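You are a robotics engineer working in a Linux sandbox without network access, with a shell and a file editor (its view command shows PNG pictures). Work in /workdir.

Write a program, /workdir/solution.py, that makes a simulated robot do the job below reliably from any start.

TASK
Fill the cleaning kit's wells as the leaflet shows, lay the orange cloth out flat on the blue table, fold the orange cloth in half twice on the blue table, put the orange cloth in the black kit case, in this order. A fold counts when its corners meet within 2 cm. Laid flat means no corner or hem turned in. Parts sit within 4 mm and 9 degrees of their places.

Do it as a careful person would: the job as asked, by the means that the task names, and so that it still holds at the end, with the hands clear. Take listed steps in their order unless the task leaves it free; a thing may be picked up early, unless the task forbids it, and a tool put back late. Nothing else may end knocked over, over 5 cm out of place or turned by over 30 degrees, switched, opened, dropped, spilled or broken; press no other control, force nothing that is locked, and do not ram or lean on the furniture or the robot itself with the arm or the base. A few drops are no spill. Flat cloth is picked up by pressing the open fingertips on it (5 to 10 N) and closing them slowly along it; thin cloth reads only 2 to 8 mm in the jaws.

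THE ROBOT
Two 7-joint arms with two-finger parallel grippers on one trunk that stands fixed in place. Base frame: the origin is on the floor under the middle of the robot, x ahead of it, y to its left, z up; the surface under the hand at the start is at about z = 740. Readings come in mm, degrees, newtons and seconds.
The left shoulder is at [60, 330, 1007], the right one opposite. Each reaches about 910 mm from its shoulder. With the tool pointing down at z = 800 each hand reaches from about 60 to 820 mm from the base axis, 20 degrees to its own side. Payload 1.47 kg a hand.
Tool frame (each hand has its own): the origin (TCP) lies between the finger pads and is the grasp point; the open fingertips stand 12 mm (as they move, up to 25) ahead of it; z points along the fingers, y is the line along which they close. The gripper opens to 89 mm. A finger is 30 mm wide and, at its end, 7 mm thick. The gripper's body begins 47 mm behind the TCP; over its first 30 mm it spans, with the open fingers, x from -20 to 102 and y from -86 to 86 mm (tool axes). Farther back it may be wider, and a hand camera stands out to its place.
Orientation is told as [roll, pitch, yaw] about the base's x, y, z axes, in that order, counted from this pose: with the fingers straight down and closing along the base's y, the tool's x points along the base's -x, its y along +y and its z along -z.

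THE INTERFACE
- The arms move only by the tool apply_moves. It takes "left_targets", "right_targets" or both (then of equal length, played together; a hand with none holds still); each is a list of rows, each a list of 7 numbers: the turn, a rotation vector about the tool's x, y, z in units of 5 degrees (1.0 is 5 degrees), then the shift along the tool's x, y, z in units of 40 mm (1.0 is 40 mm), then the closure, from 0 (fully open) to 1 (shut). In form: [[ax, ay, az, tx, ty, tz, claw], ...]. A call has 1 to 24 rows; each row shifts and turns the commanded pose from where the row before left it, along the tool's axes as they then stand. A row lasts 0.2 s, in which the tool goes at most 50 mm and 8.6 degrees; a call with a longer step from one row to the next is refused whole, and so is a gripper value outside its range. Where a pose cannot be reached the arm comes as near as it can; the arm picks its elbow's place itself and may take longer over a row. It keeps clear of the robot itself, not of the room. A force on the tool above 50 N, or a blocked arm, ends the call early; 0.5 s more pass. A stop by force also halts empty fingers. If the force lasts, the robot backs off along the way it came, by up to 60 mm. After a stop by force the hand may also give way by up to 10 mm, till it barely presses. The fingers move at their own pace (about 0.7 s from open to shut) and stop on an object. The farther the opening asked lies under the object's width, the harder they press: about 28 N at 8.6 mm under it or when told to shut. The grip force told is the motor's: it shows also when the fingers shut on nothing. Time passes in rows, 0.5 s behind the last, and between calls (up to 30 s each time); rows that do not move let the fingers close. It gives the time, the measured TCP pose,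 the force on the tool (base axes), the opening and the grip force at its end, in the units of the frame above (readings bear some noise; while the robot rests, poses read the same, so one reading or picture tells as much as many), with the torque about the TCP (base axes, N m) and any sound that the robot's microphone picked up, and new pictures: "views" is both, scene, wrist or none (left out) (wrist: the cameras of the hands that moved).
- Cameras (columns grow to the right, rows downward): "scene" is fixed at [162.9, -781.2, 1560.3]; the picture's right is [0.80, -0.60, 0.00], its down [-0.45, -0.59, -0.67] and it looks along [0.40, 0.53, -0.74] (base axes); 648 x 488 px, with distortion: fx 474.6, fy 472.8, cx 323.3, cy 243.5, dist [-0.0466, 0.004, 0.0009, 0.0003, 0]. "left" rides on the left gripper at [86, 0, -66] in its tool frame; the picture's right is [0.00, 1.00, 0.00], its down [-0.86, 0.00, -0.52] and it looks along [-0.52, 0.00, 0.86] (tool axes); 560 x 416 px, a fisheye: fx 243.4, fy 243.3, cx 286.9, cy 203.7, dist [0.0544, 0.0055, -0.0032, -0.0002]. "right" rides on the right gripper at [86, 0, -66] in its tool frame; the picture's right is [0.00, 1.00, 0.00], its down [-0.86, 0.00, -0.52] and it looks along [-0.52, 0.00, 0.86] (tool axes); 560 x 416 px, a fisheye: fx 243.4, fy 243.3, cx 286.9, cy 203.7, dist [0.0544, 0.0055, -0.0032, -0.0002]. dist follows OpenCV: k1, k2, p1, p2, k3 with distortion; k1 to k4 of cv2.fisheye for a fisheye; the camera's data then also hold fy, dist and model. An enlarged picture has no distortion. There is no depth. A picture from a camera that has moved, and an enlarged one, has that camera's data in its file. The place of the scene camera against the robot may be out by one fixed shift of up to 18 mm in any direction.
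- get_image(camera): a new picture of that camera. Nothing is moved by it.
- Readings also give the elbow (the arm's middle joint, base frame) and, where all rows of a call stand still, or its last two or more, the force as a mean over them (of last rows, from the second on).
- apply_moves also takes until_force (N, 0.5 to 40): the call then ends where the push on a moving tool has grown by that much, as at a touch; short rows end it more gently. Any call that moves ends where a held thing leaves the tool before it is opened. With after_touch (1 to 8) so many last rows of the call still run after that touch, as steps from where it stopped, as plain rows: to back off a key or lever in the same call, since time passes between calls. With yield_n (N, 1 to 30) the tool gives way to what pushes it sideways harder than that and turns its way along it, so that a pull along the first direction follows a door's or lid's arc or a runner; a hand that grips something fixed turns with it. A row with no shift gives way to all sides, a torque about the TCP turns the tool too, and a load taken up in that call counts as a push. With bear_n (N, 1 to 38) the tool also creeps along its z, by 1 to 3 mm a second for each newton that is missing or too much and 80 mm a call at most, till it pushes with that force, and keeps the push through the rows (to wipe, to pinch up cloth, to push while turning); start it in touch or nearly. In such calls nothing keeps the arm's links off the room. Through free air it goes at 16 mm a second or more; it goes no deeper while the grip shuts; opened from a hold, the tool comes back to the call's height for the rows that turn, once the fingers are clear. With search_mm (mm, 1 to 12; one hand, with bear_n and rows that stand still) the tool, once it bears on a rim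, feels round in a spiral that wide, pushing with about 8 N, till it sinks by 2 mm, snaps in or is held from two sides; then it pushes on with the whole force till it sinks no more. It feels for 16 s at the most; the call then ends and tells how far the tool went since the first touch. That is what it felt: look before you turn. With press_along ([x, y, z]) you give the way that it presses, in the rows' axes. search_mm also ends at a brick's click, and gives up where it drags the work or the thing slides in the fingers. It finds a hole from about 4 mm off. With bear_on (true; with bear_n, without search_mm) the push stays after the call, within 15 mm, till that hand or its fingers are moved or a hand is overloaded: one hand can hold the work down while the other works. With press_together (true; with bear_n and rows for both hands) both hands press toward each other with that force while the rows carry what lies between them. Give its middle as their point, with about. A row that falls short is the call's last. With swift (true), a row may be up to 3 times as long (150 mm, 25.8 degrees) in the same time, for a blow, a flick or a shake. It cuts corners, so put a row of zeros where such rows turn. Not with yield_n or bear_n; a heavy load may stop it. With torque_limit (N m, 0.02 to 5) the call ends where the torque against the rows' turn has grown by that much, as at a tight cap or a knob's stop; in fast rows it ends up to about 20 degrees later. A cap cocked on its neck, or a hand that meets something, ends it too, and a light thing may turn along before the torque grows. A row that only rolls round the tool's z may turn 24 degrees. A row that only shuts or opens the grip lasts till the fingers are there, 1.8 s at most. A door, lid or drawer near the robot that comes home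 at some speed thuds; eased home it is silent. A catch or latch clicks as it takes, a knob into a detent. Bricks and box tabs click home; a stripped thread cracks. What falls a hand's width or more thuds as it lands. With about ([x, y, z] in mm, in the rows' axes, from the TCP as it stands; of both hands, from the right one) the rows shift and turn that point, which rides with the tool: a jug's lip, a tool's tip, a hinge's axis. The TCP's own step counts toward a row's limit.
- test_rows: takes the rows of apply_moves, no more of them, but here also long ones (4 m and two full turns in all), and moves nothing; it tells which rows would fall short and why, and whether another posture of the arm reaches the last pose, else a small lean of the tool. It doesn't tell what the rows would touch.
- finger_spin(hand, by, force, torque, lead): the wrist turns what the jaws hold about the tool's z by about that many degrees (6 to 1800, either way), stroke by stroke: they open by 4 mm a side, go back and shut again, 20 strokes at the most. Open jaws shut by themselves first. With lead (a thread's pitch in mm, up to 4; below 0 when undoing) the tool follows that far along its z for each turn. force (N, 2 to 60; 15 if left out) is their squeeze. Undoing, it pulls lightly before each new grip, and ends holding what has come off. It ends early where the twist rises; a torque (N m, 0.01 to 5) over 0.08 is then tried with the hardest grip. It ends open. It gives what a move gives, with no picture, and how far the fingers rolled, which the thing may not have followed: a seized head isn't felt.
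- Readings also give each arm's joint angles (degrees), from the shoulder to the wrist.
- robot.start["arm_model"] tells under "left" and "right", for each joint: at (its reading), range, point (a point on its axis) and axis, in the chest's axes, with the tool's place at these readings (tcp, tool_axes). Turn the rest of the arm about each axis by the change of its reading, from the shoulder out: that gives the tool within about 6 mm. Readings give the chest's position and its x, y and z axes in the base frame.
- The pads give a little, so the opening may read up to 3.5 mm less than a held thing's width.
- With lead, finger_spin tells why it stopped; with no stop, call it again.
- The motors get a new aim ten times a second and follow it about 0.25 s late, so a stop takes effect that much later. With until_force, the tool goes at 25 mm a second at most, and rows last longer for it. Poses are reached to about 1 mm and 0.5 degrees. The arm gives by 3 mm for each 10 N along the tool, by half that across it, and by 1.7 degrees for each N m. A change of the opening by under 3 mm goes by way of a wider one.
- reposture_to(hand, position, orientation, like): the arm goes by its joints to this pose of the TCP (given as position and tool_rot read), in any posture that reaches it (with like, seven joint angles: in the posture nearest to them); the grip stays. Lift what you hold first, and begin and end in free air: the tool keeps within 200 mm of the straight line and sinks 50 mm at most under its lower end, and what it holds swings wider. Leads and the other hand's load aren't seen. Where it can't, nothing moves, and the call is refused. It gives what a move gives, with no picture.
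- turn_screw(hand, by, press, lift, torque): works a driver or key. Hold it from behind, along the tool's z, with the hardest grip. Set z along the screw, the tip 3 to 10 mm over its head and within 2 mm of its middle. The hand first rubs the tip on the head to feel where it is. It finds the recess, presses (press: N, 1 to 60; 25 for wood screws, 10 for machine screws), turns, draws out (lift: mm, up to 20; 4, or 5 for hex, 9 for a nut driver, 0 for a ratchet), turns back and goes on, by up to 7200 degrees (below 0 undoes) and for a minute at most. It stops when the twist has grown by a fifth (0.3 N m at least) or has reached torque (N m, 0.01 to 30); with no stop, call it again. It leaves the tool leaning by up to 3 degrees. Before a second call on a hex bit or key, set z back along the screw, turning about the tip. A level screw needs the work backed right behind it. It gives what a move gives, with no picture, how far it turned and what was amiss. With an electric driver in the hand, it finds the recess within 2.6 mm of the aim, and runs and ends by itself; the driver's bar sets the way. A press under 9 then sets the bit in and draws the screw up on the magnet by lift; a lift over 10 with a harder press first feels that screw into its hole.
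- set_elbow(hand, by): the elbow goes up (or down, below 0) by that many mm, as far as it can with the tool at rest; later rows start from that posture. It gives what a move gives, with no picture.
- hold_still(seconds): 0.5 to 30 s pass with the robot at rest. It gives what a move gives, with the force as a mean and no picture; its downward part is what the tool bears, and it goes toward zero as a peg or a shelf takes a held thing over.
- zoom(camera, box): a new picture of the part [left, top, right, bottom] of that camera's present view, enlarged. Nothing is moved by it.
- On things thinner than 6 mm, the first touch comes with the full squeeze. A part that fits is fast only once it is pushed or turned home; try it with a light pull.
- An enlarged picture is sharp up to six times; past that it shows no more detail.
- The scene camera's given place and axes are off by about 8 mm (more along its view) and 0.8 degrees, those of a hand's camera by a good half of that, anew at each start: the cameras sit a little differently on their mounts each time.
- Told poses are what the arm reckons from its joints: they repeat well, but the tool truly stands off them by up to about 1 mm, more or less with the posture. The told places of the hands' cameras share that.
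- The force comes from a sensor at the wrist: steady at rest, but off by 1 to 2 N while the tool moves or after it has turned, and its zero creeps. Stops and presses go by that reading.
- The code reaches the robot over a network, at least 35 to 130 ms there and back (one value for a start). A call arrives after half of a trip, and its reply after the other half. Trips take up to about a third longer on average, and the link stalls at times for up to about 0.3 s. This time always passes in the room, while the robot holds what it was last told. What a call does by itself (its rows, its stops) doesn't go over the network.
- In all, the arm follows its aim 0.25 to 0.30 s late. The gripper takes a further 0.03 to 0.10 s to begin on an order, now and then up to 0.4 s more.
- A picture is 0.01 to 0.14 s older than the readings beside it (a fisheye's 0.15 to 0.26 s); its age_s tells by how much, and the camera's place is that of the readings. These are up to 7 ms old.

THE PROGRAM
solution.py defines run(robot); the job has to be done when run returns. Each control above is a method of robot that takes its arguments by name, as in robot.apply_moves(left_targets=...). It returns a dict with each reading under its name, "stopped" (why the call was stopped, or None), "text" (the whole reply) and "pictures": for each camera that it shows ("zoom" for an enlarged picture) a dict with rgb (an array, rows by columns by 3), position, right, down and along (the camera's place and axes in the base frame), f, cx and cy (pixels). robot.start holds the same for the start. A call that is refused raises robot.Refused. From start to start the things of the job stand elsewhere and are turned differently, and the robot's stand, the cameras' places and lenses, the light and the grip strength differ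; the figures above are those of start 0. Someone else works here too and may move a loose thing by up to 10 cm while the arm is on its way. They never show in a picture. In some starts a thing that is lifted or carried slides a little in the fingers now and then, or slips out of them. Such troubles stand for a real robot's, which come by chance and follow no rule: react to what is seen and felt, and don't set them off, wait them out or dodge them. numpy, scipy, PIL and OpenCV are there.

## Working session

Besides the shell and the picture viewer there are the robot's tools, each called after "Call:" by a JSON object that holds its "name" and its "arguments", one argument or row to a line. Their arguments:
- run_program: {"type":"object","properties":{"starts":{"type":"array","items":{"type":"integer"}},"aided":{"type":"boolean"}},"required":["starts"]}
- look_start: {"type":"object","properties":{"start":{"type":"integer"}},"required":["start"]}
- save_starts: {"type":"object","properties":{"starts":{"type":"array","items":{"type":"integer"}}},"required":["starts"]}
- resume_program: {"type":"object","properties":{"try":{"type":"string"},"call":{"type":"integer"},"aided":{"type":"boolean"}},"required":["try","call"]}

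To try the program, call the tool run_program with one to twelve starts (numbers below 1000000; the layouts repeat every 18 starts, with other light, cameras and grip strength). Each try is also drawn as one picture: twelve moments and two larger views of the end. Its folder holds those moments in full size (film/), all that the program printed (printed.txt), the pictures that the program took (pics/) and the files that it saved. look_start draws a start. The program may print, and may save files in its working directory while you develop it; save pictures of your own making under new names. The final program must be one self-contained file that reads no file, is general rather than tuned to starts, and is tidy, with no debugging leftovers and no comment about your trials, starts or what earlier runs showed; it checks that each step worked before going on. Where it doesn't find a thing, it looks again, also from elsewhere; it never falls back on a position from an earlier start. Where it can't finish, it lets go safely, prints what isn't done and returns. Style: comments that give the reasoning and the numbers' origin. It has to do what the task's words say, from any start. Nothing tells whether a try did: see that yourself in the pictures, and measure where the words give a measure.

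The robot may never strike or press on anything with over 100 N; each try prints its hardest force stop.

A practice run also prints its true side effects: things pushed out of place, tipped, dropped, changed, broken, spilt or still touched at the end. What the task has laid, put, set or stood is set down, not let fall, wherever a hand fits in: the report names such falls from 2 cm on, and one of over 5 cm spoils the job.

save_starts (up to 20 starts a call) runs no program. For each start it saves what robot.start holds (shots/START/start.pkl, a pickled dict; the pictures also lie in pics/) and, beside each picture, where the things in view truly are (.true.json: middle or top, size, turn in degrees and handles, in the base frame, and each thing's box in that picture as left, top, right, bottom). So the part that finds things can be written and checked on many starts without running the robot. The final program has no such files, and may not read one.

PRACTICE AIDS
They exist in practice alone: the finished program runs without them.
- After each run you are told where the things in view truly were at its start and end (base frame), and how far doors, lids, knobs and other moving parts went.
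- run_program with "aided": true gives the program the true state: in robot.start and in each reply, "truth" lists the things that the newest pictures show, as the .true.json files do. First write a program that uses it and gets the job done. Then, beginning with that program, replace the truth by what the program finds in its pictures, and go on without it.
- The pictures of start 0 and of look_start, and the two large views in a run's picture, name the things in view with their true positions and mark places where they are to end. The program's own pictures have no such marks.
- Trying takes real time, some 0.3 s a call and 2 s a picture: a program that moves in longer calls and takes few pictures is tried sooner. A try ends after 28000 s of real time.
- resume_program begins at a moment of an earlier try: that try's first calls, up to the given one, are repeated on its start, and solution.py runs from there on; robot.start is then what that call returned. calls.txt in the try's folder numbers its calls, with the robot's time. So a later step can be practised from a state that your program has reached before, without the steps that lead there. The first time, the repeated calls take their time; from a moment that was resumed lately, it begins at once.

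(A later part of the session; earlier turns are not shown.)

```bash
cd /workdir && ls . dev src my | head -120
```

```text
.:
__pycache__
build.sh
dev
pics
runs
shots
solution.py
src
start0

dev:
B
C
L
__pycache__
_e.py
base.py
calib.py
cam.py
counter
dbg.py
draw.py
e1.py
e2.py
e3.py
exp.py
mont.py
mounts022.pkl
queue
shim.py
sol.py
t1.py
t2.py
t3.py
t4.py
watch.py
x.py

src:
p1_base.py
p2_eyes.py
p3_kit.py
p4_cloth.py
p5_run.pyls: cannot access 'my': No such file or directory
```

```bash
cd /workdir && cat src/p1_base.py src/p2_eyes.py
```

```text
"""Fill the cleaning kit, lay the orange cloth flat, fold it twice and put it in the case.

All seeing is done with the two wrist cameras, which are first calibrated on the grain of
the table. Lengths are in mm and angles in degrees, in the base frame.
"""
from collections import namedtuple
from itertools import combinations, permutations

import cv2
import numpy as np
from scipy.ndimage import gaussian_filter1d, map_coordinates
from scipy.optimize import least_squares
from scipy.spatial.transform import Rotation as Rot

HANDS = ('left', 'right')
OTHER = {'left': 'right', 'right': 'left'}
TABLE_Z = 740.0
MAX_GAP = 89.0
UP = np.array([0.0, 0.0, 1.0])
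DOWN = np.diag([-1.0, 1.0, -1.0])  # the tool's axes at roll = pitch = yaw = 0
SHOULDER = {'left': np.array([60.0, 330.0, 1007.0]), 'right': np.array([60.0, -330.0, 1007.0])}


class Setback(Exception):
    """A step did not go as planned; the caller looks again or gives up."""


# ---------------------------------------------------------------------------- geometry

def norm(v):
    return np.linalg.norm(v, axis=-1)


def unit(v):
    v = np.asarray(v, float)
    return v / np.maximum(norm(v), 1e-9)[..., None]


def heading(v):
    return float(np.degrees(np.arctan2(v[1], v[0])))


def direction(angle):
    return np.stack([np.cos(np.radians(angle)), np.sin(np.radians(angle))], -1)


def left_of(v):
    return np.stack([-v[..., 1], v[..., 0]], -1)


def cross(a, b):
    return np.sum(left_of(a) * b, -1)


def turned(v, angle):
    return np.asarray(v, float) @ direction(np.array([angle, angle + 90.0]))


def wrap(angle, period=360.0):
    return (angle + period / 2) % period - period / 2


def at(xy, z):
    """The point or points xy at the height z."""
    xy = np.asarray(xy, float)[..., :2]
    return np.concatenate([xy, np.full(xy.shape[:-1] + (1,), z)], -1)


def square(centre, half, z=TABLE_Z):
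    return at([np.add(centre[:2], (i, j)) for i in (-half, 0, half) for j in (-half, 0, half)], z)


def pose(point, yaw, lean=(0.0, 0.0)):
    """A tool pose [x, y, z, yaw, lean x, lean y].

    The yaw is not wrapped, so that it also tells how the last joint is wound. The fingers
    close along the heading yaw + 90 and point off the vertical toward the lean.
    """
    return np.array([*point[:3], yaw, *lean], float)


def lean_matrix(lean):
    return Rot.from_rotvec([lean[1], -lean[0], 0.0], degrees=True).as_matrix()


def tool_axes(q):
    return lean_matrix(q[4:]) @ Rot.from_euler('z', q[3], degrees=True).as_matrix() @ DOWN


def tip_length(gap):
    """How far the fingertips stand ahead of the TCP, as measured by touching the table."""
    return float(np.interp(gap, [0, 15, 30, 50, 70, 89], [24.6, 25.2, 25.2, 22.9, 18.8, 12.3]))


def mid_yaw(hand, point):
    """The yaw at which the last joint is in the middle of its range of 175 either way."""
    return 180.0 + heading(point[:2] - SHOULDER[hand][:2])


def stretch(hand, q):
    """Shoulder to wrist. By the arm model the wrist lies 247 behind the TCP and 76 aside."""
    z = tool_axes(q)[:, 2]
    v = q[:3] - 247.0 * z - SHOULDER[hand]
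    return float(np.hypot(v @ z, norm(v - (v @ z) * z) - 76.0))


def within_reach(hand, q):
    """The pose, leant away from the shoulder till the arm is 25 short of its full 649."""
    q = np.array(q, float)
    for _ in range(45):
        if stretch(hand, q) > 624.0:
            q[4:] += unit(q[:2] - SHOULDER[hand][:2])
    return q


def by_tips(hand, xy, height, yaw, lean=(0.0, 0.0), gap=0.0):
    """The pose within reach that puts the point between the fingertips at that height over xy."""
    tips = at(xy, TABLE_Z + height)
    q = pose(tips, yaw, lean)
    for _ in range(2):
        q = within_reach(hand, q)
        q[:3] = tips - tool_axes(q)[:, 2] * tip_length(gap)
    return q


# -------------------------------------------------------------------------------- arms

class Arms:
    """Moves the hands through poses in the base frame and keeps the newest readings."""

    def __init__(self, robot):
        self.robot = robot
        self.state = dict(robot.hold_still(seconds=0.5))
        self.opening = {hand: self.gap(hand) for hand in HANDS}

    def gap(self, hand):
        return self.state[hand + '_finger_gap']

    def torque(self, hand):
        return np.array(self.state[hand + '_torque'], float)

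    def tcp(self, hand):
        return np.array(self.state[hand + '_position'], float)

    def tips(self, hand):
        return self.tcp(hand) + self.axes(hand)[:, 2] * tip_length(self.gap(hand))

    def axes(self, hand):
        return Rot.from_euler('xyz', self.state[hand + '_tool_rot'], degrees=True).as_matrix() @ DOWN

    def pose(self, hand):
        point, axes = self.tcp(hand), self.axes(hand)
        lean = unit(axes[:2, 2]) * np.degrees(np.arccos(np.clip(-axes[2, 2], -1, 1)))
        yaw = heading((lean_matrix(lean).T @ axes @ DOWN)[:, 0])
        last_joint = self.state[hand + '_joint angles'][6]
        wound = mid_yaw(hand, point) + (last_joint if hand == 'left' else -last_joint)
        return pose(point, wound + wrap(yaw - wound), lean)

    def rows(self, paths, step, turn, gaps):
        """Rows of at most `step` mm and `turn` degrees that keep the hands in time."""
        dense = {hand: [self.pose(hand)] for hand in paths}
        for goals in zip(*(np.atleast_2d(path) for path in paths.values())):
            ways = [within_reach(hand, goal) - dense[hand][-1] for hand, goal in zip(paths, goals)]
            count = max(max(norm(w[:3]) / step, (abs(w[3]) + norm(w[4:])) / turn) for w in ways)
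            shares = np.linspace(0, 1, max(int(np.ceil(count)), 1) + 1)[1:]
            for hand, way in zip(paths, ways):
                dense[hand] += list(dense[hand][-1] + np.outer(shares, way))
        rows = {hand: [] for hand in paths}
        for hand, poses in dense.items():
            openings = np.linspace(self.opening[hand], gaps.get(hand, self.opening[hand]), len(poses))
            for a, b, gap in zip(poses, poses[1:], openings[1:]):
                back = tool_axes(a).T
                spin = Rot.from_matrix(back @ tool_axes(b)).as_rotvec(degrees=True)
                rows[hand].append([*spin / 5, *back @ (b[:3] - a[:3]) / 40, self.claw(gap)])
        return rows

    @staticmethod
    def claw(gap):
        return np.clip(1 - gap / MAX_GAP, 0, 1)

    def play(self, rows, **options):
        """Send the rows, 24 to a call. Gives the reason if they were cut short."""
        for first in range(0, len(next(iter(rows.values()))), 24):
            chunk = {hand: np.array(r[first:first + 24], float) for hand, r in rows.items()}
            targets = {hand + '_targets': r.tolist() for hand, r in chunk.items()}
            self.state.update(self.robot.apply_moves(**targets, **options))
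            self.opening.update({hand: (1 - r[-1, 6]) * MAX_GAP for hand, r in chunk.items()})
            if self.state['stopped']:
                break
        return self.state['stopped']

    def feel(self, paths, step=45.0, turn=8.0, gaps=None, **options):
        """A move that may well be stopped, as by a touch."""
        return self.play(self.rows(paths, step, turn, gaps or {}), **options)

    def move(self, paths, **options):
        """A move that has to arrive."""
        stopped = self.feel(paths, **options)
        if stopped:
            raise Setback(stopped)

    def shifted(self, hand, xy=(0.0, 0.0), z=0.0):
        return self.pose(hand) + [xy[0], xy[1], z, 0, 0, 0]

    def grip(self, gaps, rows=1, **options):
        """Set the openings with the hands at rest."""
        ramps = {hand: np.linspace(self.opening[hand], gap, rows + 1)[1:] for hand, gap in gaps.items()}
        still = {hand: [[0] * 6 + [self.claw(g)] for g in ramp] for hand, ramp in ramps.items()}
        return self.play(still, **options)

    def travel(self, goals, height=TABLE_Z + 135, **options):
        """Up, across and down. At 135 the fingertips pass 20 over the tallest part."""
        paths = {}
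        for hand, goal in goals.items():
            paths[hand] = np.array([self.pose(hand), goal, goal])
            paths[hand][:2, 2] = np.maximum(paths[hand][:2, 2], height)
        self.move(paths, **options)

    def reposture(self, hand, q):
        """Go to a pose in the plain elbow-up posture, from which rows reach the whole table."""
        sign = -1 if hand == 'left' else 1
        middle = mid_yaw(hand, q)
        like = np.array([sign * (middle - 180), -10, 0, 120, 0, 70, sign * (middle - q[3])])
        angles = Rot.from_matrix(tool_axes(q) @ DOWN).as_euler('xyz', degrees=True)
        self.state.update(self.robot.reposture_to(
            hand=hand, position=q[:3].tolist(), orientation=angles.tolist(), like=like.tolist()))


# ----------------------------------------------------------------------------- cameras

TABLE_RGB = np.array([80.0, 115.0, 175.0])  # pictures are balanced so that the table has this colour
COLOURS = {  # ranges of hue, saturation and value in balanced pictures
    'table': ((205, 232), (0.32, 0.75), (0.42, 1.0)),
    'cap blue': ((223, 250), (0.55, 1.0), (0.35, 1.0)),
    'green': ((95, 178), (0.35, 1.0), (0.12, 1.0)),
    'amber': ((35, 60), (0.50, 1.0), (0.20, 1.0)),
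    'orange': ((-25, 34), (0.20, 1.0), (0.10, 1.0)),
    'white': ((-60, 300), (0.0, 0.25), (0.55, 1.0)),
    'dark': ((-60, 300), (0.0, 0.30), (0.0, 0.52)),
}


def coloured(rgb, name):
    hsv = cv2.cvtColor(cv2.GaussianBlur(rgb, (0, 0), 0.8).astype(np.float32) / 255, cv2.COLOR_RGB2HSV)
    hsv[..., 0] = (hsv[..., 0] + 60) % 360 - 60
    low, high = np.array(COLOURS[name], np.float32).T
    return np.all((hsv >= low) & (hsv <= high), -1)


def disc(radius):
    return cv2.getStructuringElement(cv2.MORPH_ELLIPSE, (2 * radius + 1,) * 2)


def camera_axes(pic):
    return np.array([pic['right'], pic['down'], pic['along']], float)


def project(pic, points):
    x, y, z = np.moveaxis((np.asarray(points, float) - pic['position']) @ camera_axes(pic).T, -1, 0)
    if pic.get('model') == 'fisheye':
        radius = np.maximum(np.hypot(x, y), 1e-9)
        angle = np.arctan2(radius, z)
        scale = angle * np.polyval([*pic['dist'][::-1], 1.0], angle ** 2) / radius
    else:
        scale = 1 / np.maximum(z, 1.0)
    return np.stack([pic['cx'] + pic['f'] * x * scale, pic['cy'] + pic.get('fy', pic['f']) * y * scale], -1)


def rays(pic, pixels):
    return unit(at((np.asarray(pixels) - [pic['cx'], pic['cy']]) / pic['f'], 1.0) @ camera_axes(pic))


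def on_plane(pic, pixels, z):
    way = rays(pic, pixels)
    return pic['position'] + way * (z - pic['position'][2]) / way[..., 2:]


def remounted(pic, mount):
    """The picture with its camera shifted (mount[:3]) and turned (mount[3:]) in its own axes."""
    axes = camera_axes(pic)
    right, down, along = Rot.from_rotvec(mount[3:], degrees=True).as_matrix().T @ axes
    return dict(pic, position=pic['position'] + mount[:3] @ axes, right=right, down=down, along=along)


class Grid:
    """A square patch of a level plane; rows run along x and columns along y."""

    def __init__(self, centre, half, cell=1.0):
        self.cell = cell
        self.origin = np.asarray(centre[:2], float) - half
        self.xy = self.point(np.moveaxis(np.indices((int(2 * half / cell) + 1,) * 2), 0, -1))

    def point(self, index):
        return self.origin + np.asarray(index) * self.cell

    def draw(self, pic, z=TABLE_Z, image=None):
        """The picture, or an image made from it, as it falls on the plane at height z."""
        pixels = project(pic, at(self.xy, z)).clip(-9, 9999).astype(np.float32)
        image = pic['rgb'] if image is None else image.astype(np.float32)
        return cv2.remap(image, pixels, None, cv2.INTER_LINEAR)

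    def seen(self, pic, z=TABLE_Z):
        return self.draw(pic, z, np.ones(pic['rgb'].shape[:2])) > 0.99

    def share(self, pic, colour, z=TABLE_Z):
        return self.draw(pic, z, coloured(pic['rgb'], colour))

    def read(self, image, points):
        index = np.moveaxis((np.asarray(points) - self.origin) / self.cell, -1, 0)
        return map_coordinates(image, index, order=1, mode='nearest')


def table_matches(first, second, grid):
    """Pixel pairs at which two pictures show the same patch of the bare table."""
    size, reach = 24, 26  # half a patch, and twice the shift that an ill-mounted camera causes
    bare, grain = [], []
    for pic in (first, second):
        mask = cv2.erode((cv2.blur(grid.share(pic, 'table'), (7, 7)) > 0.5).astype(np.float32), disc(6))
        rgb = np.log(grid.draw(pic) + np.float32(8))
        tint = rgb[..., 0] - rgb[..., 2]  # shows the mottling, but not the arms' shadows
        mean = cv2.GaussianBlur(tint * mask, (0, 0), 8) / (cv2.GaussianBlur(mask, (0, 0), 8) + 1e-6)
        grain.append((cv2.GaussianBlur(tint, (0, 0), 1) - mean) * mask)
        bare.append(mask)
    edge, pairs = size + reach, []
    for i in range(edge, len(grid.xy) - edge, size):
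        for j in range(edge, len(grid.xy) - edge, size):
            patch = np.s_[i - size:i + size + 1, j - size:j + size + 1]
            if min(mask[patch].mean() for mask in bare) < 0.97:
                continue
            around = grain[1][i - edge:i + edge + 1, j - edge:j + edge + 1]
            score = cv2.matchTemplate(around, grain[0][patch], cv2.TM_CCOEFF_NORMED)
            _, best, _, (col, row) = cv2.minMaxLoc(score)
            if best > 0.5 and 0 < min(row, col) and max(row, col) < 2 * reach:
                before, _, after = np.array([score[row - 1:row + 2, col], score[row, col - 1:col + 2]]).T
                peak = (row, col) + 0.5 * (after - before) / (2 * best - before - after + 1e-9)
                places = at(grid.point([(i, j), peak - reach + (i, j)]), TABLE_Z)
                pairs.append([project(first, places[0]), project(second, places[1])])
    return np.array(pairs).reshape(-1, 2, 2)


def mismatch(first, second, pairs):
    return (on_plane(first, pairs[:, 0], TABLE_Z) - on_plane(second, pairs[:, 1], TABLE_Z))[:, :2].ravel()


def robust_fit(misfit, start):
    rough = least_squares(misfit, start, loss='soft_l1', f_scale=0.5).x
    return least_squares(misfit, rough, loss='cauchy', f_scale=0.7).x


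class Eyes:
    """Takes enlarged wrist pictures, corrected for the camera's mount and colour cast."""

    def __init__(self, arms):
        self.arms = arms
        self.mount = {hand: np.zeros(6) for hand in HANDS}
        self.gain = {hand: np.ones(3) for hand in HANDS}
        self.lens = {}  # each camera's data, in its tool's frame
        for hand in HANDS:
            pic, axes = arms.robot.get_image(camera=hand)['pictures'][hand], arms.axes(hand)
            right, down, along = camera_axes(pic) @ axes
            place = (pic['position'] - arms.tcp(hand)) @ axes
            self.lens[hand] = dict(pic, position=place, right=right, down=down, along=along)

    def shot(self, hand, points):
        """A picture that just holds these points."""
        lens = self.lens[hand]
        pixels = project(lens, (points - self.arms.tcp(hand)) @ self.arms.axes(hand))
        size = np.array(lens['rgb'].shape[1::-1])
        low = np.clip(pixels.min(0), 0, size - 20)
        box = [int(v) for v in (*low, *np.clip(pixels.max(0), low + 20, size))]
        pic = self.arms.robot.zoom(camera=hand, box=box)['pictures']['zoom']
        return self.corrected(hand, pic)

    def corrected(self, hand, pic):
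        rgb = np.clip(pic['rgb'] * self.gain[hand], 0, 255).astype(np.uint8)
        return remounted(dict(pic, rgb=rgb), self.mount[hand])

    def over(self, hand, xy, height, yaw=180.0, tilt=13.0):
        """The pose that puts the camera at that height over xy.

        The fingers hide the lower part of the view; a tilt of 13 centres the rest on xy.
        """
        q = pose(at(xy, TABLE_Z + height), yaw, -tilt * direction(yaw))
        q[:3] -= tool_axes(q) @ self.lens[hand]['position']
        return q

    def stations(self, hand, xy, height, spread):
        """Three poses in a triangle over xy, so that height shows as parallax in any direction."""
        poses = [self.over(hand, xy + spread * np.array(offset), height, tilt=tilt)
                 for offset, tilt in (((0, -1), 13), ((-1.4, 0), 27), ((0, 1), 13))]
        return poses if self.arms.tcp(hand)[1] < xy[1] else poses[::-1]

    def views(self, hand, xy, half, height=450.0):
        pics = []
        for q in self.stations(hand, np.asarray(xy[:2], float), height, 0.27 * height):
            self.arms.travel({hand: q}, gaps={hand: MAX_GAP})
            pics.append(self.shot(hand, square(xy, half)))
        return pics

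    def calibrate(self):
        """Find the mount errors that make four views of the table agree. Gives the views."""
        centre = {'left': np.array([520.0, 260.0]), 'right': np.array([540.0, -200.0])}
        pics = {hand: [] for hand in HANDS}
        for aside, turn, height in ((0, -90, 450), (-120, 0, 450), (120, 0, 450), (0, 90, 340)):
            goals = {hand: self.over(hand, centre[hand] + (0, aside), height, 180 + sign * turn)
                     for hand, sign in zip(HANDS, (1, -1))}
            if not pics['left']:
                for hand in HANDS:
                    self.arms.reposture(hand, goals[hand])
            self.arms.move(goals, gaps=dict.fromkeys(HANDS, MAX_GAP))
            for hand in HANDS:
                pics[hand].append(self.shot(hand, square(centre[hand], 0.7 * height)))
        for hand in HANDS:
            table = np.concatenate([pic['rgb'][coloured(pic['rgb'], 'table')] for pic in pics[hand]])
            if len(table) < 10000:
                raise Setback('the blue table is not in view')
            self.gain[hand] = TABLE_RGB / np.median(table, 0)
            self.mount[hand] = self.best_mount(pics[hand], Grid(centre[hand], 280))
        return {hand: [self.corrected(hand, pic) for pic in pics[hand]] for hand in HANDS}

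    @staticmethod
    def best_mount(pics, grid):
        matches = [(a, b, table_matches(a, b, grid)) for a, b in combinations(pics, 2)]

        def misfit(mount):
            gaps = [mismatch(remounted(a, mount), remounted(b, mount), pairs) for a, b, pairs in matches]
            # The mounts are said to be off by some 5 mm and half a degree.
            return np.concatenate(gaps + [mount / [10, 10, 10, 1, 1, 1]])

        return robust_fit(misfit, np.zeros(6))
```

```bash
cd /workdir && cat src/p4_cloth.py src/p5_run.py
```

```text
# ------------------------------------------------------------------------ seeing the cloth

SIDE = 297.0  # of the square cloth, measured lying flat

# A place to pinch: a point of the edge, the way into the cloth, how much it looks like a
# corner (0 to 1), and how far along the outline it lies.
Spot = namedtuple('Spot', 'xy inward quality along', defaults=[1.0, 0])


def bell(value, width):
    return np.exp(-0.5 * (value / width) ** 2)


def aligned(pics, grid):
    """Shift each camera so that the bare table coincides: postures leave errors of up to 3 mm."""
    matches = [(i, j, table_matches(pics[i], pics[j], grid)) for i, j in combinations(range(len(pics)), 2)]

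    def moved(shifts):
        return [remounted(pic, shift) for pic, shift in zip(pics, shifts.reshape(-1, 6))]

    def misfit(shifts):
        now = moved(shifts)
        prior = shifts.reshape(-1, 6) / [3, 3, 3, 0.5, 0.5, 0.5]
        return np.concatenate([mismatch(now[i], now[j], pairs) for i, j, pairs in matches] + [prior.ravel()])

    return moved(robust_fit(misfit, np.zeros(6 * len(pics))))


def largest_patch(mask):
    contours, _ = cv2.findContours(mask.astype(np.uint8), cv2.RETR_EXTERNAL, cv2.CHAIN_APPROX_NONE)
    return max(contours, key=cv2.contourArea, default=None)


def evenly(loop):
    """A closed curve resampled to points 1 mm apart in plan."""
    loop = np.vstack([loop, loop[:1]])
    run_length = np.append(0, np.cumsum(norm(np.diff(loop[:, :2], axis=0))))
    return np.column_stack([np.interp(np.arange(run_length[-1]), run_length, column) for column in loop.T])


class Shape:
    """The cloth's outline, anticlockwise, with each point's height over the table."""

    def __init__(self, pics, grid):
        depths = []  # for each picture, how deep each place on the table lies in the cloth's silhouette
        for pic in pics:
            contour = largest_patch(grid.share(pic, 'orange') > 0.5)
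            mask = cv2.drawContours(np.zeros(grid.xy.shape[:2], np.uint8), [contour], 0, 1, -1)
            inner, outer = (cv2.distanceTransform(m, cv2.DIST_L2, 5) for m in (mask, 1 - mask))
            depths.append(cv2.GaussianBlur(inner - outer - mask + 0.5, (0, 0), 1))
        loop = evenly(gaussian_filter1d(grid.point(contour[:, 0, ::-1]), 1.2, axis=0, mode='wrap'))
        # A point's height is the one at which it lies on the other silhouettes' edges too.
        heights = np.arange(-3, 70, 0.5)
        pixels = project(pics[-1], at(loop, TABLE_Z))
        trials = np.array([on_plane(pics[-1], pixels, TABLE_Z + height) for height in heights])
        misses = sum(np.minimum(abs(grid.read(depth, on_plane(pic, project(pic, trials), TABLE_Z)[..., :2]) - 0.5), 8)
                     for pic, depth in zip(pics[:-1], depths))
        best = (gaussian_filter1d(misses, 3, axis=1, mode='wrap') + 0.02 * heights[:, None]).argmin(0)
        height = gaussian_filter1d(heights[best], 1.5, mode='wrap')
        points = evenly(on_plane(pics[-1], pixels, TABLE_Z + height[:, None]))
        self.xy, self.height = points[:, :2], points[:, 2] - TABLE_Z
        self.polygon = self.xy.astype(np.float32)
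        moments = cv2.moments(self.polygon)
        self.area = moments['m00']
        self.middle = np.array([moments['m10'], moments['m01']]) / self.area

    def depth(self, xy):
        return cv2.pointPolygonTest(self.polygon, (float(xy[0]), float(xy[1])), True)

    def edges(self, first, last):
        """For every point, the stretch from `first` to `last` mm further on: its start, its
        way, and how much it looks like a hem, which is straight and lies on the table."""
        steps = np.linspace(first, last, 13).astype(int)
        points = np.array([np.roll(self.xy, -step, 0) for step in steps])
        way = unit(points[-1] - points[0])
        stray = abs(cross(points - points[0], way)).max(0)
        height = np.median([np.roll(self.height, -step) for step in steps], 0)
        return points[0], way, bell(stray, 5) * (0.25 + 0.75 * bell(np.maximum(height - 3, 0), 6))

    def corners(self):
        """Likely corners, best first. A creased tip is blunt, so hems that stop short count too."""
        found = []
        for short, trust in ((4, 1.0), (14, 0.85), (26, 0.7)):
            (a, way_a, hem_a), (b, way_b, hem_b) = (self.edges(s * short, s * (short + 36)) for s in (1, -1))
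            sine = np.maximum(cross(way_a, way_b), 0.3)
            angle = np.degrees(np.arctan2(cross(way_a, way_b), np.sum(way_a * way_b, 1))) % 360
            back_a, back_b = cross(a - b, way_b) / sine, cross(a - b, way_a) / sine
            quality = trust * hem_a * hem_b * bell(angle - 90, 15) * bell(back_a - back_b, 15)
            found += map(Spot, a - way_a * back_a[:, None], unit(way_a + way_b), quality, range(len(a)))
        spots = []
        for spot in sorted((s for s in found if s.quality > 0.005), key=lambda s: -s.quality):
            if all(abs(wrap(spot.along - other.along, len(self.xy))) > 45 for other in spots):
                spots.append(spot)
        return spots

    def rim(self):
        """Spots all round the outline, for when no corner can be had."""
        inward = left_of(unit(np.roll(self.xy, -15, 0) - np.roll(self.xy, 15, 0)))
        return [Spot(self.xy[i], inward[i], 0.02 * bell(self.height[i], 12), i) for i in range(0, len(self.xy), 25)]

    def quad(self):
        """Where the four best straight edges meet: far left, near left, near right, far right."""
        corners = cv2.boxPoints(cv2.minAreaRect(self.polygon)).astype(float)
        corners = np.array(sorted(corners, key=lambda c: heading(c - self.middle) % 360))
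        for _ in range(2):
            lines = []
            for a, b in zip(corners, np.roll(corners, -1, 0)):
                probes = a + np.outer(np.linspace(0.14, 0.86, 30), b - a)
                nearest = self.polygon[norm(self.xy - probes[:, None]).argmin(1)]
                way, point = cv2.fitLine(nearest, cv2.DIST_HUBER, 0, 0.01, 0.01).reshape(2, 2)
                lines.append([*left_of(way), left_of(way) @ point])
            pairs = np.stack([np.roll(lines, 1, 0), lines], 1)
            corners = np.array([np.linalg.lstsq(pair[:, :2], pair[:, 2], rcond=None)[0] for pair in pairs], float)
        return corners

    def square_corners(self):
        corners = self.quad()
        inward = unit(unit(np.roll(corners, 1, 0) - corners) + unit(np.roll(corners, -1, 0) - corners))
        return [Spot(xy, way) for xy, way in zip(corners, inward)]

    def sides(self):
        """The lengths of the far, left, near and right sides."""
        corners = self.quad()
        return norm(corners - np.roll(corners, 1, 0))

    def blunt_corners(self):
        """A pinch creases a corner 20 mm from its tip; if 17 are missing, the tip is all but upright."""
        return [spot for spot in self.square_corners() if self.depth(spot.xy) < -17]

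    def is_spread(self):
        return self.area > 0.955 * SIDE ** 2 and self.sides().min() > SIDE - 14


def cloth_in(pic, grid):
    """The middle of the cloth as the picture shows it and whether all of it is in view, or None."""
    contour = largest_patch(grid.share(pic, 'orange') > 0.5)
    if contour is None or cv2.contourArea(contour) * grid.cell ** 2 < 2000:
        return None
    rows, cols = contour[:, 0, ::-1].T
    in_view = cv2.erode(grid.seen(pic).astype(np.uint8), disc(3), borderValue=0)
    points = grid.xy[rows, cols]
    return (points.min(0) + points.max(0)) / 2, bool(in_view[rows, cols].all())


# ---------------------------------------------------------------------- handling the cloth

class Cloth:
    """Lays the cloth flat, folds it and stows it."""
    GAP = 55.0  # jaws before a pinch
    BITE = 38.0  # inner finger to hem; with less the cloth doesn't buckle up into the jaws
    SIDEWAYS = {'left': 1.0, 'right': -1.0}
    YAW = {'left': 270.0, 'right': 90.0}  # closing along x, with the cameras facing apart

    def __init__(self, arms, eyes, table, case, seen):
        self.arms, self.eyes, self.table, self.case = arms, eyes, table, case
        self.where = seen
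        self.clearance = table.clearance(case)
        self.place = self.free_place()

    def free_place(self):
        """The middle of the free square nearest to the robot, with room for fingers all round."""
        clear = (self.clearance > 40) & (self.case.distance(self.table.grid.xy) > 80)
        cells = int(SIDE / self.table.grid.cell) | 1
        places = self.table.grid.xy[cv2.erode(clear.astype(np.uint8), np.ones((cells, cells))) > 0]
        places = places[places[:, 1] > self.case.xy[1] + SIDE]
        if not len(places):
            raise Setback('there is no room for the cloth on the table')
        return places[(places[:, 0] + 0.2 * abs(places[:, 1] - 60)).argmin()]

    def park(self, hand):
        goal = pose([400, self.SIDEWAYS[hand] * 480 + 100, 1020], self.YAW[hand])
        if norm(self.arms.tcp(hand) - goal[:3]) > 20:
            self.arms.travel({hand: goal})

    def look(self, hand='left', half=270.0, height=450.0):
        """Find the cloth's outline, beginning where it was last."""
        self.park(OTHER[hand])
        elsewhere = [self.place + (0, y) for y in (0, 280, -250)]
        for _ in range(6):
            pics = self.eyes.views(hand, self.where, half, height)
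            grid = Grid(self.where, half + 60)
            found = [cloth_in(pic, grid) for pic in pics]
            if all(f and f[1] for f in found):
                shape = Shape(aligned(pics, grid), grid)
                self.where = shape.middle
                return shape
            if any(found):
                self.where = np.mean([f[0] for f in found if f], 0)
            elif elsewhere:
                self.where = elsewhere.pop(0)
            half, height = 330.0, 450.0
        raise Setback('the orange cloth is not to be seen')

    # ---- pinching and letting go

    def pinch(self, grips, lean=0.0, gap=GAP, bite=BITE):
        """Pinch at the spots; grips maps each hand to its spot and yaw.

        At a hem the inner finger pins the cloth and stays where it is, for it would drag all
        of the cloth along; the outer one starts on the table and pushes the hem up into a
        ridge. At a spot with no inward way both fingers draw the cloth together.
        """
        arms = self.arms
        goals = {hand: by_tips(hand, spot.xy + spot.inward * (bite - gap / 2), 12, yaw, lean * spot.inward, gap)
                 for hand, (spot, yaw) in grips.items()}
        arms.travel({hand: q + [0, 0, 20, 0, 0, 0] for hand, q in goals.items()}, gaps=dict.fromkeys(grips, gap))
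        arms.move(goals, step=10)
        arms.grip(dict.fromkeys(grips, gap), rows=8, bear_n=5)
        if any(norm(spot.inward) for spot, _ in grips.values()):
            arms.feel({hand: arms.shifted(hand, spot.inward * gap / 2) for hand, (spot, _) in grips.items()},
                      step=2.3, gaps=dict.fromkeys(grips, 0), bear_n=7)
        else:
            arms.grip(dict.fromkeys(grips, 0), rows=12, bear_n=7)
        arms.grip(dict.fromkeys(grips, 0))
        self.check_hold(grips)

    def check_hold(self, hands):
        if min(self.arms.gap(hand) for hand in hands) < 0.7:  # one layer reads 1.5 or more
            raise Setback('the cloth is not in the fingers')

    def carry(self, paths, **options):
        self.arms.move(paths, **options)
        self.check_hold(paths)

    def release(self, ways, gap=46.0, stroke=32.0):
        """Let go of edges that were laid down going the given ways.

        The leading finger opens alone, so the edge falls forward. The pinch has creased it;
        the trailing finger strokes it outward and presses it down.
        """
        arms, gaps = self.arms, dict.fromkeys(ways, gap)
        arms.feel({hand: arms.shifted(hand, way * gap / 2) for hand, way in ways.items()}, step=4, gaps=gaps)
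        arms.grip(gaps)
        if stroke:
            arms.move({hand: arms.shifted(hand, way * stroke, -2) for hand, way in ways.items()}, step=6)
            arms.grip(gaps, rows=6, bear_n=6)
        arms.move({hand: arms.shifted(hand, z=60) for hand in ways}, step=20)

    def drop(self):
        """After a setback, lower what is still held onto the table and let go."""
        arms = self.arms
        hands = [hand for hand in HANDS if arms.opening[hand] < 1 and arms.gap(hand) > 0.7]
        if hands:
            arms.feel({hand: arms.shifted(hand, z=min(TABLE_Z + 65 - arms.tcp(hand)[2], 0)) for hand in hands}, step=25)
            self.where = arms.tcp(hands[0])[:2]
        arms.grip({hand: max(arms.opening[hand], 46.0) for hand in HANDS})

    def grip_at(self, hand, spot, wanted):
        """The spot and yaw nearest to the wanted yaw that the wrist allows, and how safe they are."""
        middle = mid_yaw(hand, spot.xy)
        yaw = np.clip(wanted, middle - 160, middle + 160)
        spot = spot._replace(inward=turned(spot.inward, yaw - wanted))
        centre = spot.xy + spot.inward * (self.BITE - self.GAP / 2)
        fingers = centre + turned([(x, y) for x in (-15, 15) for y in (-35, 35)], yaw)
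        free = self.table.grid.read(self.clearance, fingers).min() > 2 and self.case.distance(fingers).min() > 15
        lean = by_tips(hand, centre, 0, yaw)[4:]  # a lean along the jaws' way lifts one finger off
        return (spot, yaw), free * bell(yaw - wanted, 25) * bell(norm(lean), 12) * bell(lean @ spot.inward, 4)

    # ---- laying flat

    def lay_flat(self):
        done = []
        for _ in range(10):
            shape = self.look()
            blunt = shape.blunt_corners()
            if shape.is_spread() and not blunt:
                return shape
            pair = self.best_pair(shape)
            try:
                if shape.is_spread() and done[-1:] != ['smooth']:
                    done.append('smooth')
                    self.smooth(blunt)
                elif pair and done[-2:] != ['two', 'two'] and done[-1:] != ['smooth']:
                    done.append('two')
                    self.lay_by_two(pair)
                else:
                    done.append('one')
                    self.lay_by_one(shape)
            except Setback as setback:
                print(f'laying the cloth flat: {setback}')
                self.drop()
        raise Setback('the cloth does not lie flat')

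    def best_pair(self, shape):
        """Grips for the two corners that look most like the ends of one hem, or None."""
        best, choice = 0.05, None
        for spots in permutations(shape.corners(), 2):
            across = spots[0].xy - spots[1].xy
            swing = wrap(heading(across) - 90)
            spare = (spots[1].along - spots[0].along) % len(shape.xy) - SIDE
            # Blunt tips and pleats shorten the outline between them, but nothing lengthens it.
            score = bell(min(spare + 15, 0), 45) * bell(max(spare, 0), 15) * bell(swing, 80)
            grips = {}
            for hand, spot in zip(HANDS, spots):
                twist = wrap(heading(spot.inward) - swing)
                grips[hand], safety = self.grip_at(hand, spot, self.YAW[hand] + swing + twist)
                score *= np.sqrt(spot.quality) * safety * bell(twist + 45 * self.SIDEWAYS[hand], 35)
            if score > best and norm(across) > 190 and abs(swing) < 110:
                best, choice = score, grips
        return choice

    def lay_by_one(self, shape):
        """Hang the cloth from one corner and trail it toward the near right, turning it over.

        It opens to a kite, with one hem lying straight along the near side.
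        """
        arms, hand, yaw = self.arms, 'left', 160.0
        way = direction(yaw + 90)
        options = [self.grip_at(hand, spot, yaw + wrap(heading(spot.inward) - heading(way)))
                   for spot in shape.corners() + shape.rim()]
        grip, safety = max(options, key=lambda option: option[0][0].quality * option[1])
        if safety < 0.01:
            raise Setback('no edge of the cloth can be pinched')
        self.pinch({hand: grip})
        end = self.place + (10, -70)

        def before(distance, height):
            return by_tips(hand, end - way * distance, height, yaw)

        self.carry({hand: [arms.shifted(hand, z=150), before(440, 420)]}, step=35)
        self.carry({hand: [before(120, 65), before(0, 10)]}, step=30)
        self.where = end - way * 160
        self.release({hand: way})

    def abreast(self, width, *stops):
        """Paths for two hands that hold the cloth between them.

        A stop gives the fingertips' distance from the near side of the place and their height,
        then how far the fingers lean toward each other and how far the jaws turn inward.
        """
        return {hand: [by_tips(hand, self.place + (x - SIDE / 2, side * width / 2), z,
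                               self.YAW[hand] - side * twist, (0, -side * lean)) for x, z, lean, twist in stops]
                for hand, side in self.SIDEWAYS.items()}

    def width(self):
        return norm(self.arms.tips('left') - self.arms.tips('right'))

    def lay_by_two(self, grips):
        """Hang the cloth from two corners, pull the hem taut and trail it toward the robot.

        The fingers point along the cloth's diagonals, or its side hems would curl.
        """
        arms = self.arms
        self.pinch(grips)
        self.carry({hand: arms.shifted(hand, z=140) for hand in HANDS}, step=30)
        self.carry(self.abreast(self.width() - 10, (170, 320, 35, 0)), step=30)
        arms.feel(self.abreast(310, (170, 320, 35, 0)), step=5, until_force=2.5)
        self.check_hold(HANDS)
        taut = self.width() - 6
        self.carry(self.abreast(taut, (345, 310, 35, 0)), step=30)
        self.carry(self.abreast(taut, (180, 130, 30, 15), (105, 50, 12, 35), (28, 10, 0, 45)), step=25)
        self.where = self.place
        self.release({hand: unit([-1, side]) for hand, side in self.SIDEWAYS.items()})

    def smooth(self, corners):
        """Stroke turned-up corners outward, the fingertips skimming the cloth, and press them down."""
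        arms = self.arms
        for spot in corners:
            hand = min(HANDS, key=lambda h: norm(spot.xy - SHOULDER[h][:2]))
            self.park(OTHER[hand])
            middle = mid_yaw(hand, spot.xy)
            yaw = middle + wrap(heading(spot.inward) - 90 - middle, 180)
            stops = [by_tips(hand, spot.xy + spot.inward * depth, z, yaw) for depth, z in ((70, 30), (70, 6), (8, 6))]
            arms.travel({hand: stops[0]}, gaps={hand: 0})
            arms.move({hand: stops[1:]}, step=8)
            arms.grip({hand: 0}, rows=6, bear_n=6)
            arms.move({hand: arms.shifted(hand, z=60)}, step=20)

    # ---- folding

    def fold_once(self, shape):
        """Lift the cloth by the middles of its side hems, so that it hangs in halves, and lay it down."""
        arms = self.arms
        far_left, near_left, near_right, far_right = shape.quad()
        middles = {'left': (far_left + near_left) / 2, 'right': (far_right + near_right) / 2}
        across = unit(middles['left'] - middles['right'])
        self.pinch({hand: (Spot(middles[hand] - across * side * 18, np.zeros(2)), self.YAW[hand] + heading(across) - 90)
                    for hand, side in self.SIDEWAYS.items()}, gap=50)
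        width = self.width()
        self.carry({hand: arms.shifted(hand, z=150) for hand in HANDS}, step=20)
        self.carry(self.abreast(width, (215, 145, 0, 0), (110, 50, 0, 0), (55, 30, 0, 0)), step=15)
        self.where = self.place - (50, 0)
        self.release(dict.fromkeys(HANDS, np.array([-1.0, 0.0])), stroke=0)

    def fold_again(self, shape):
        """Carry the left edge over onto the right one. The corners lie at the far side."""
        arms, hand = self.arms, 'left'
        far_left, near_left, near_right, far_right = shape.quad()
        start, goal = (far + 62 * unit(near - far) for far, near in ((far_left, near_left), (far_right, near_right)))
        way = unit(goal - start)
        yaw = heading(way) + 270
        self.pinch({hand: (Spot(start, way), yaw)}, lean=5, bite=36)
        start, goal = start + 36 * way, goal - 36 * way
        arc = [by_tips(hand, start + (goal - start) * (1 - np.cos(a)) / 2, 75 * np.sin(a) + 12 * a / np.pi, yaw)
               for a in np.linspace(0, np.pi, 13)[1:]]
        self.carry({hand: arc}, step=18)
        self.where = (far_right + near_right) / 2 - way * SIDE / 4
        self.release({hand: way}, gap=50, stroke=0)


def run(robot):
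    arms = Arms(robot)
    eyes = Eyes(arms)
    pics = eyes.calibrate()
    table = Table(pics['left'] + pics['right'])
    kit = Kit(arms, eyes, table)
    kit.fill()
    seen = [cloth_in(pic, table.grid) for pic in pics['left']]
    cloth = Cloth(arms, eyes, table, kit.case, np.mean([s[0] for s in seen if s], 0))
    cloth.lay_flat()
```

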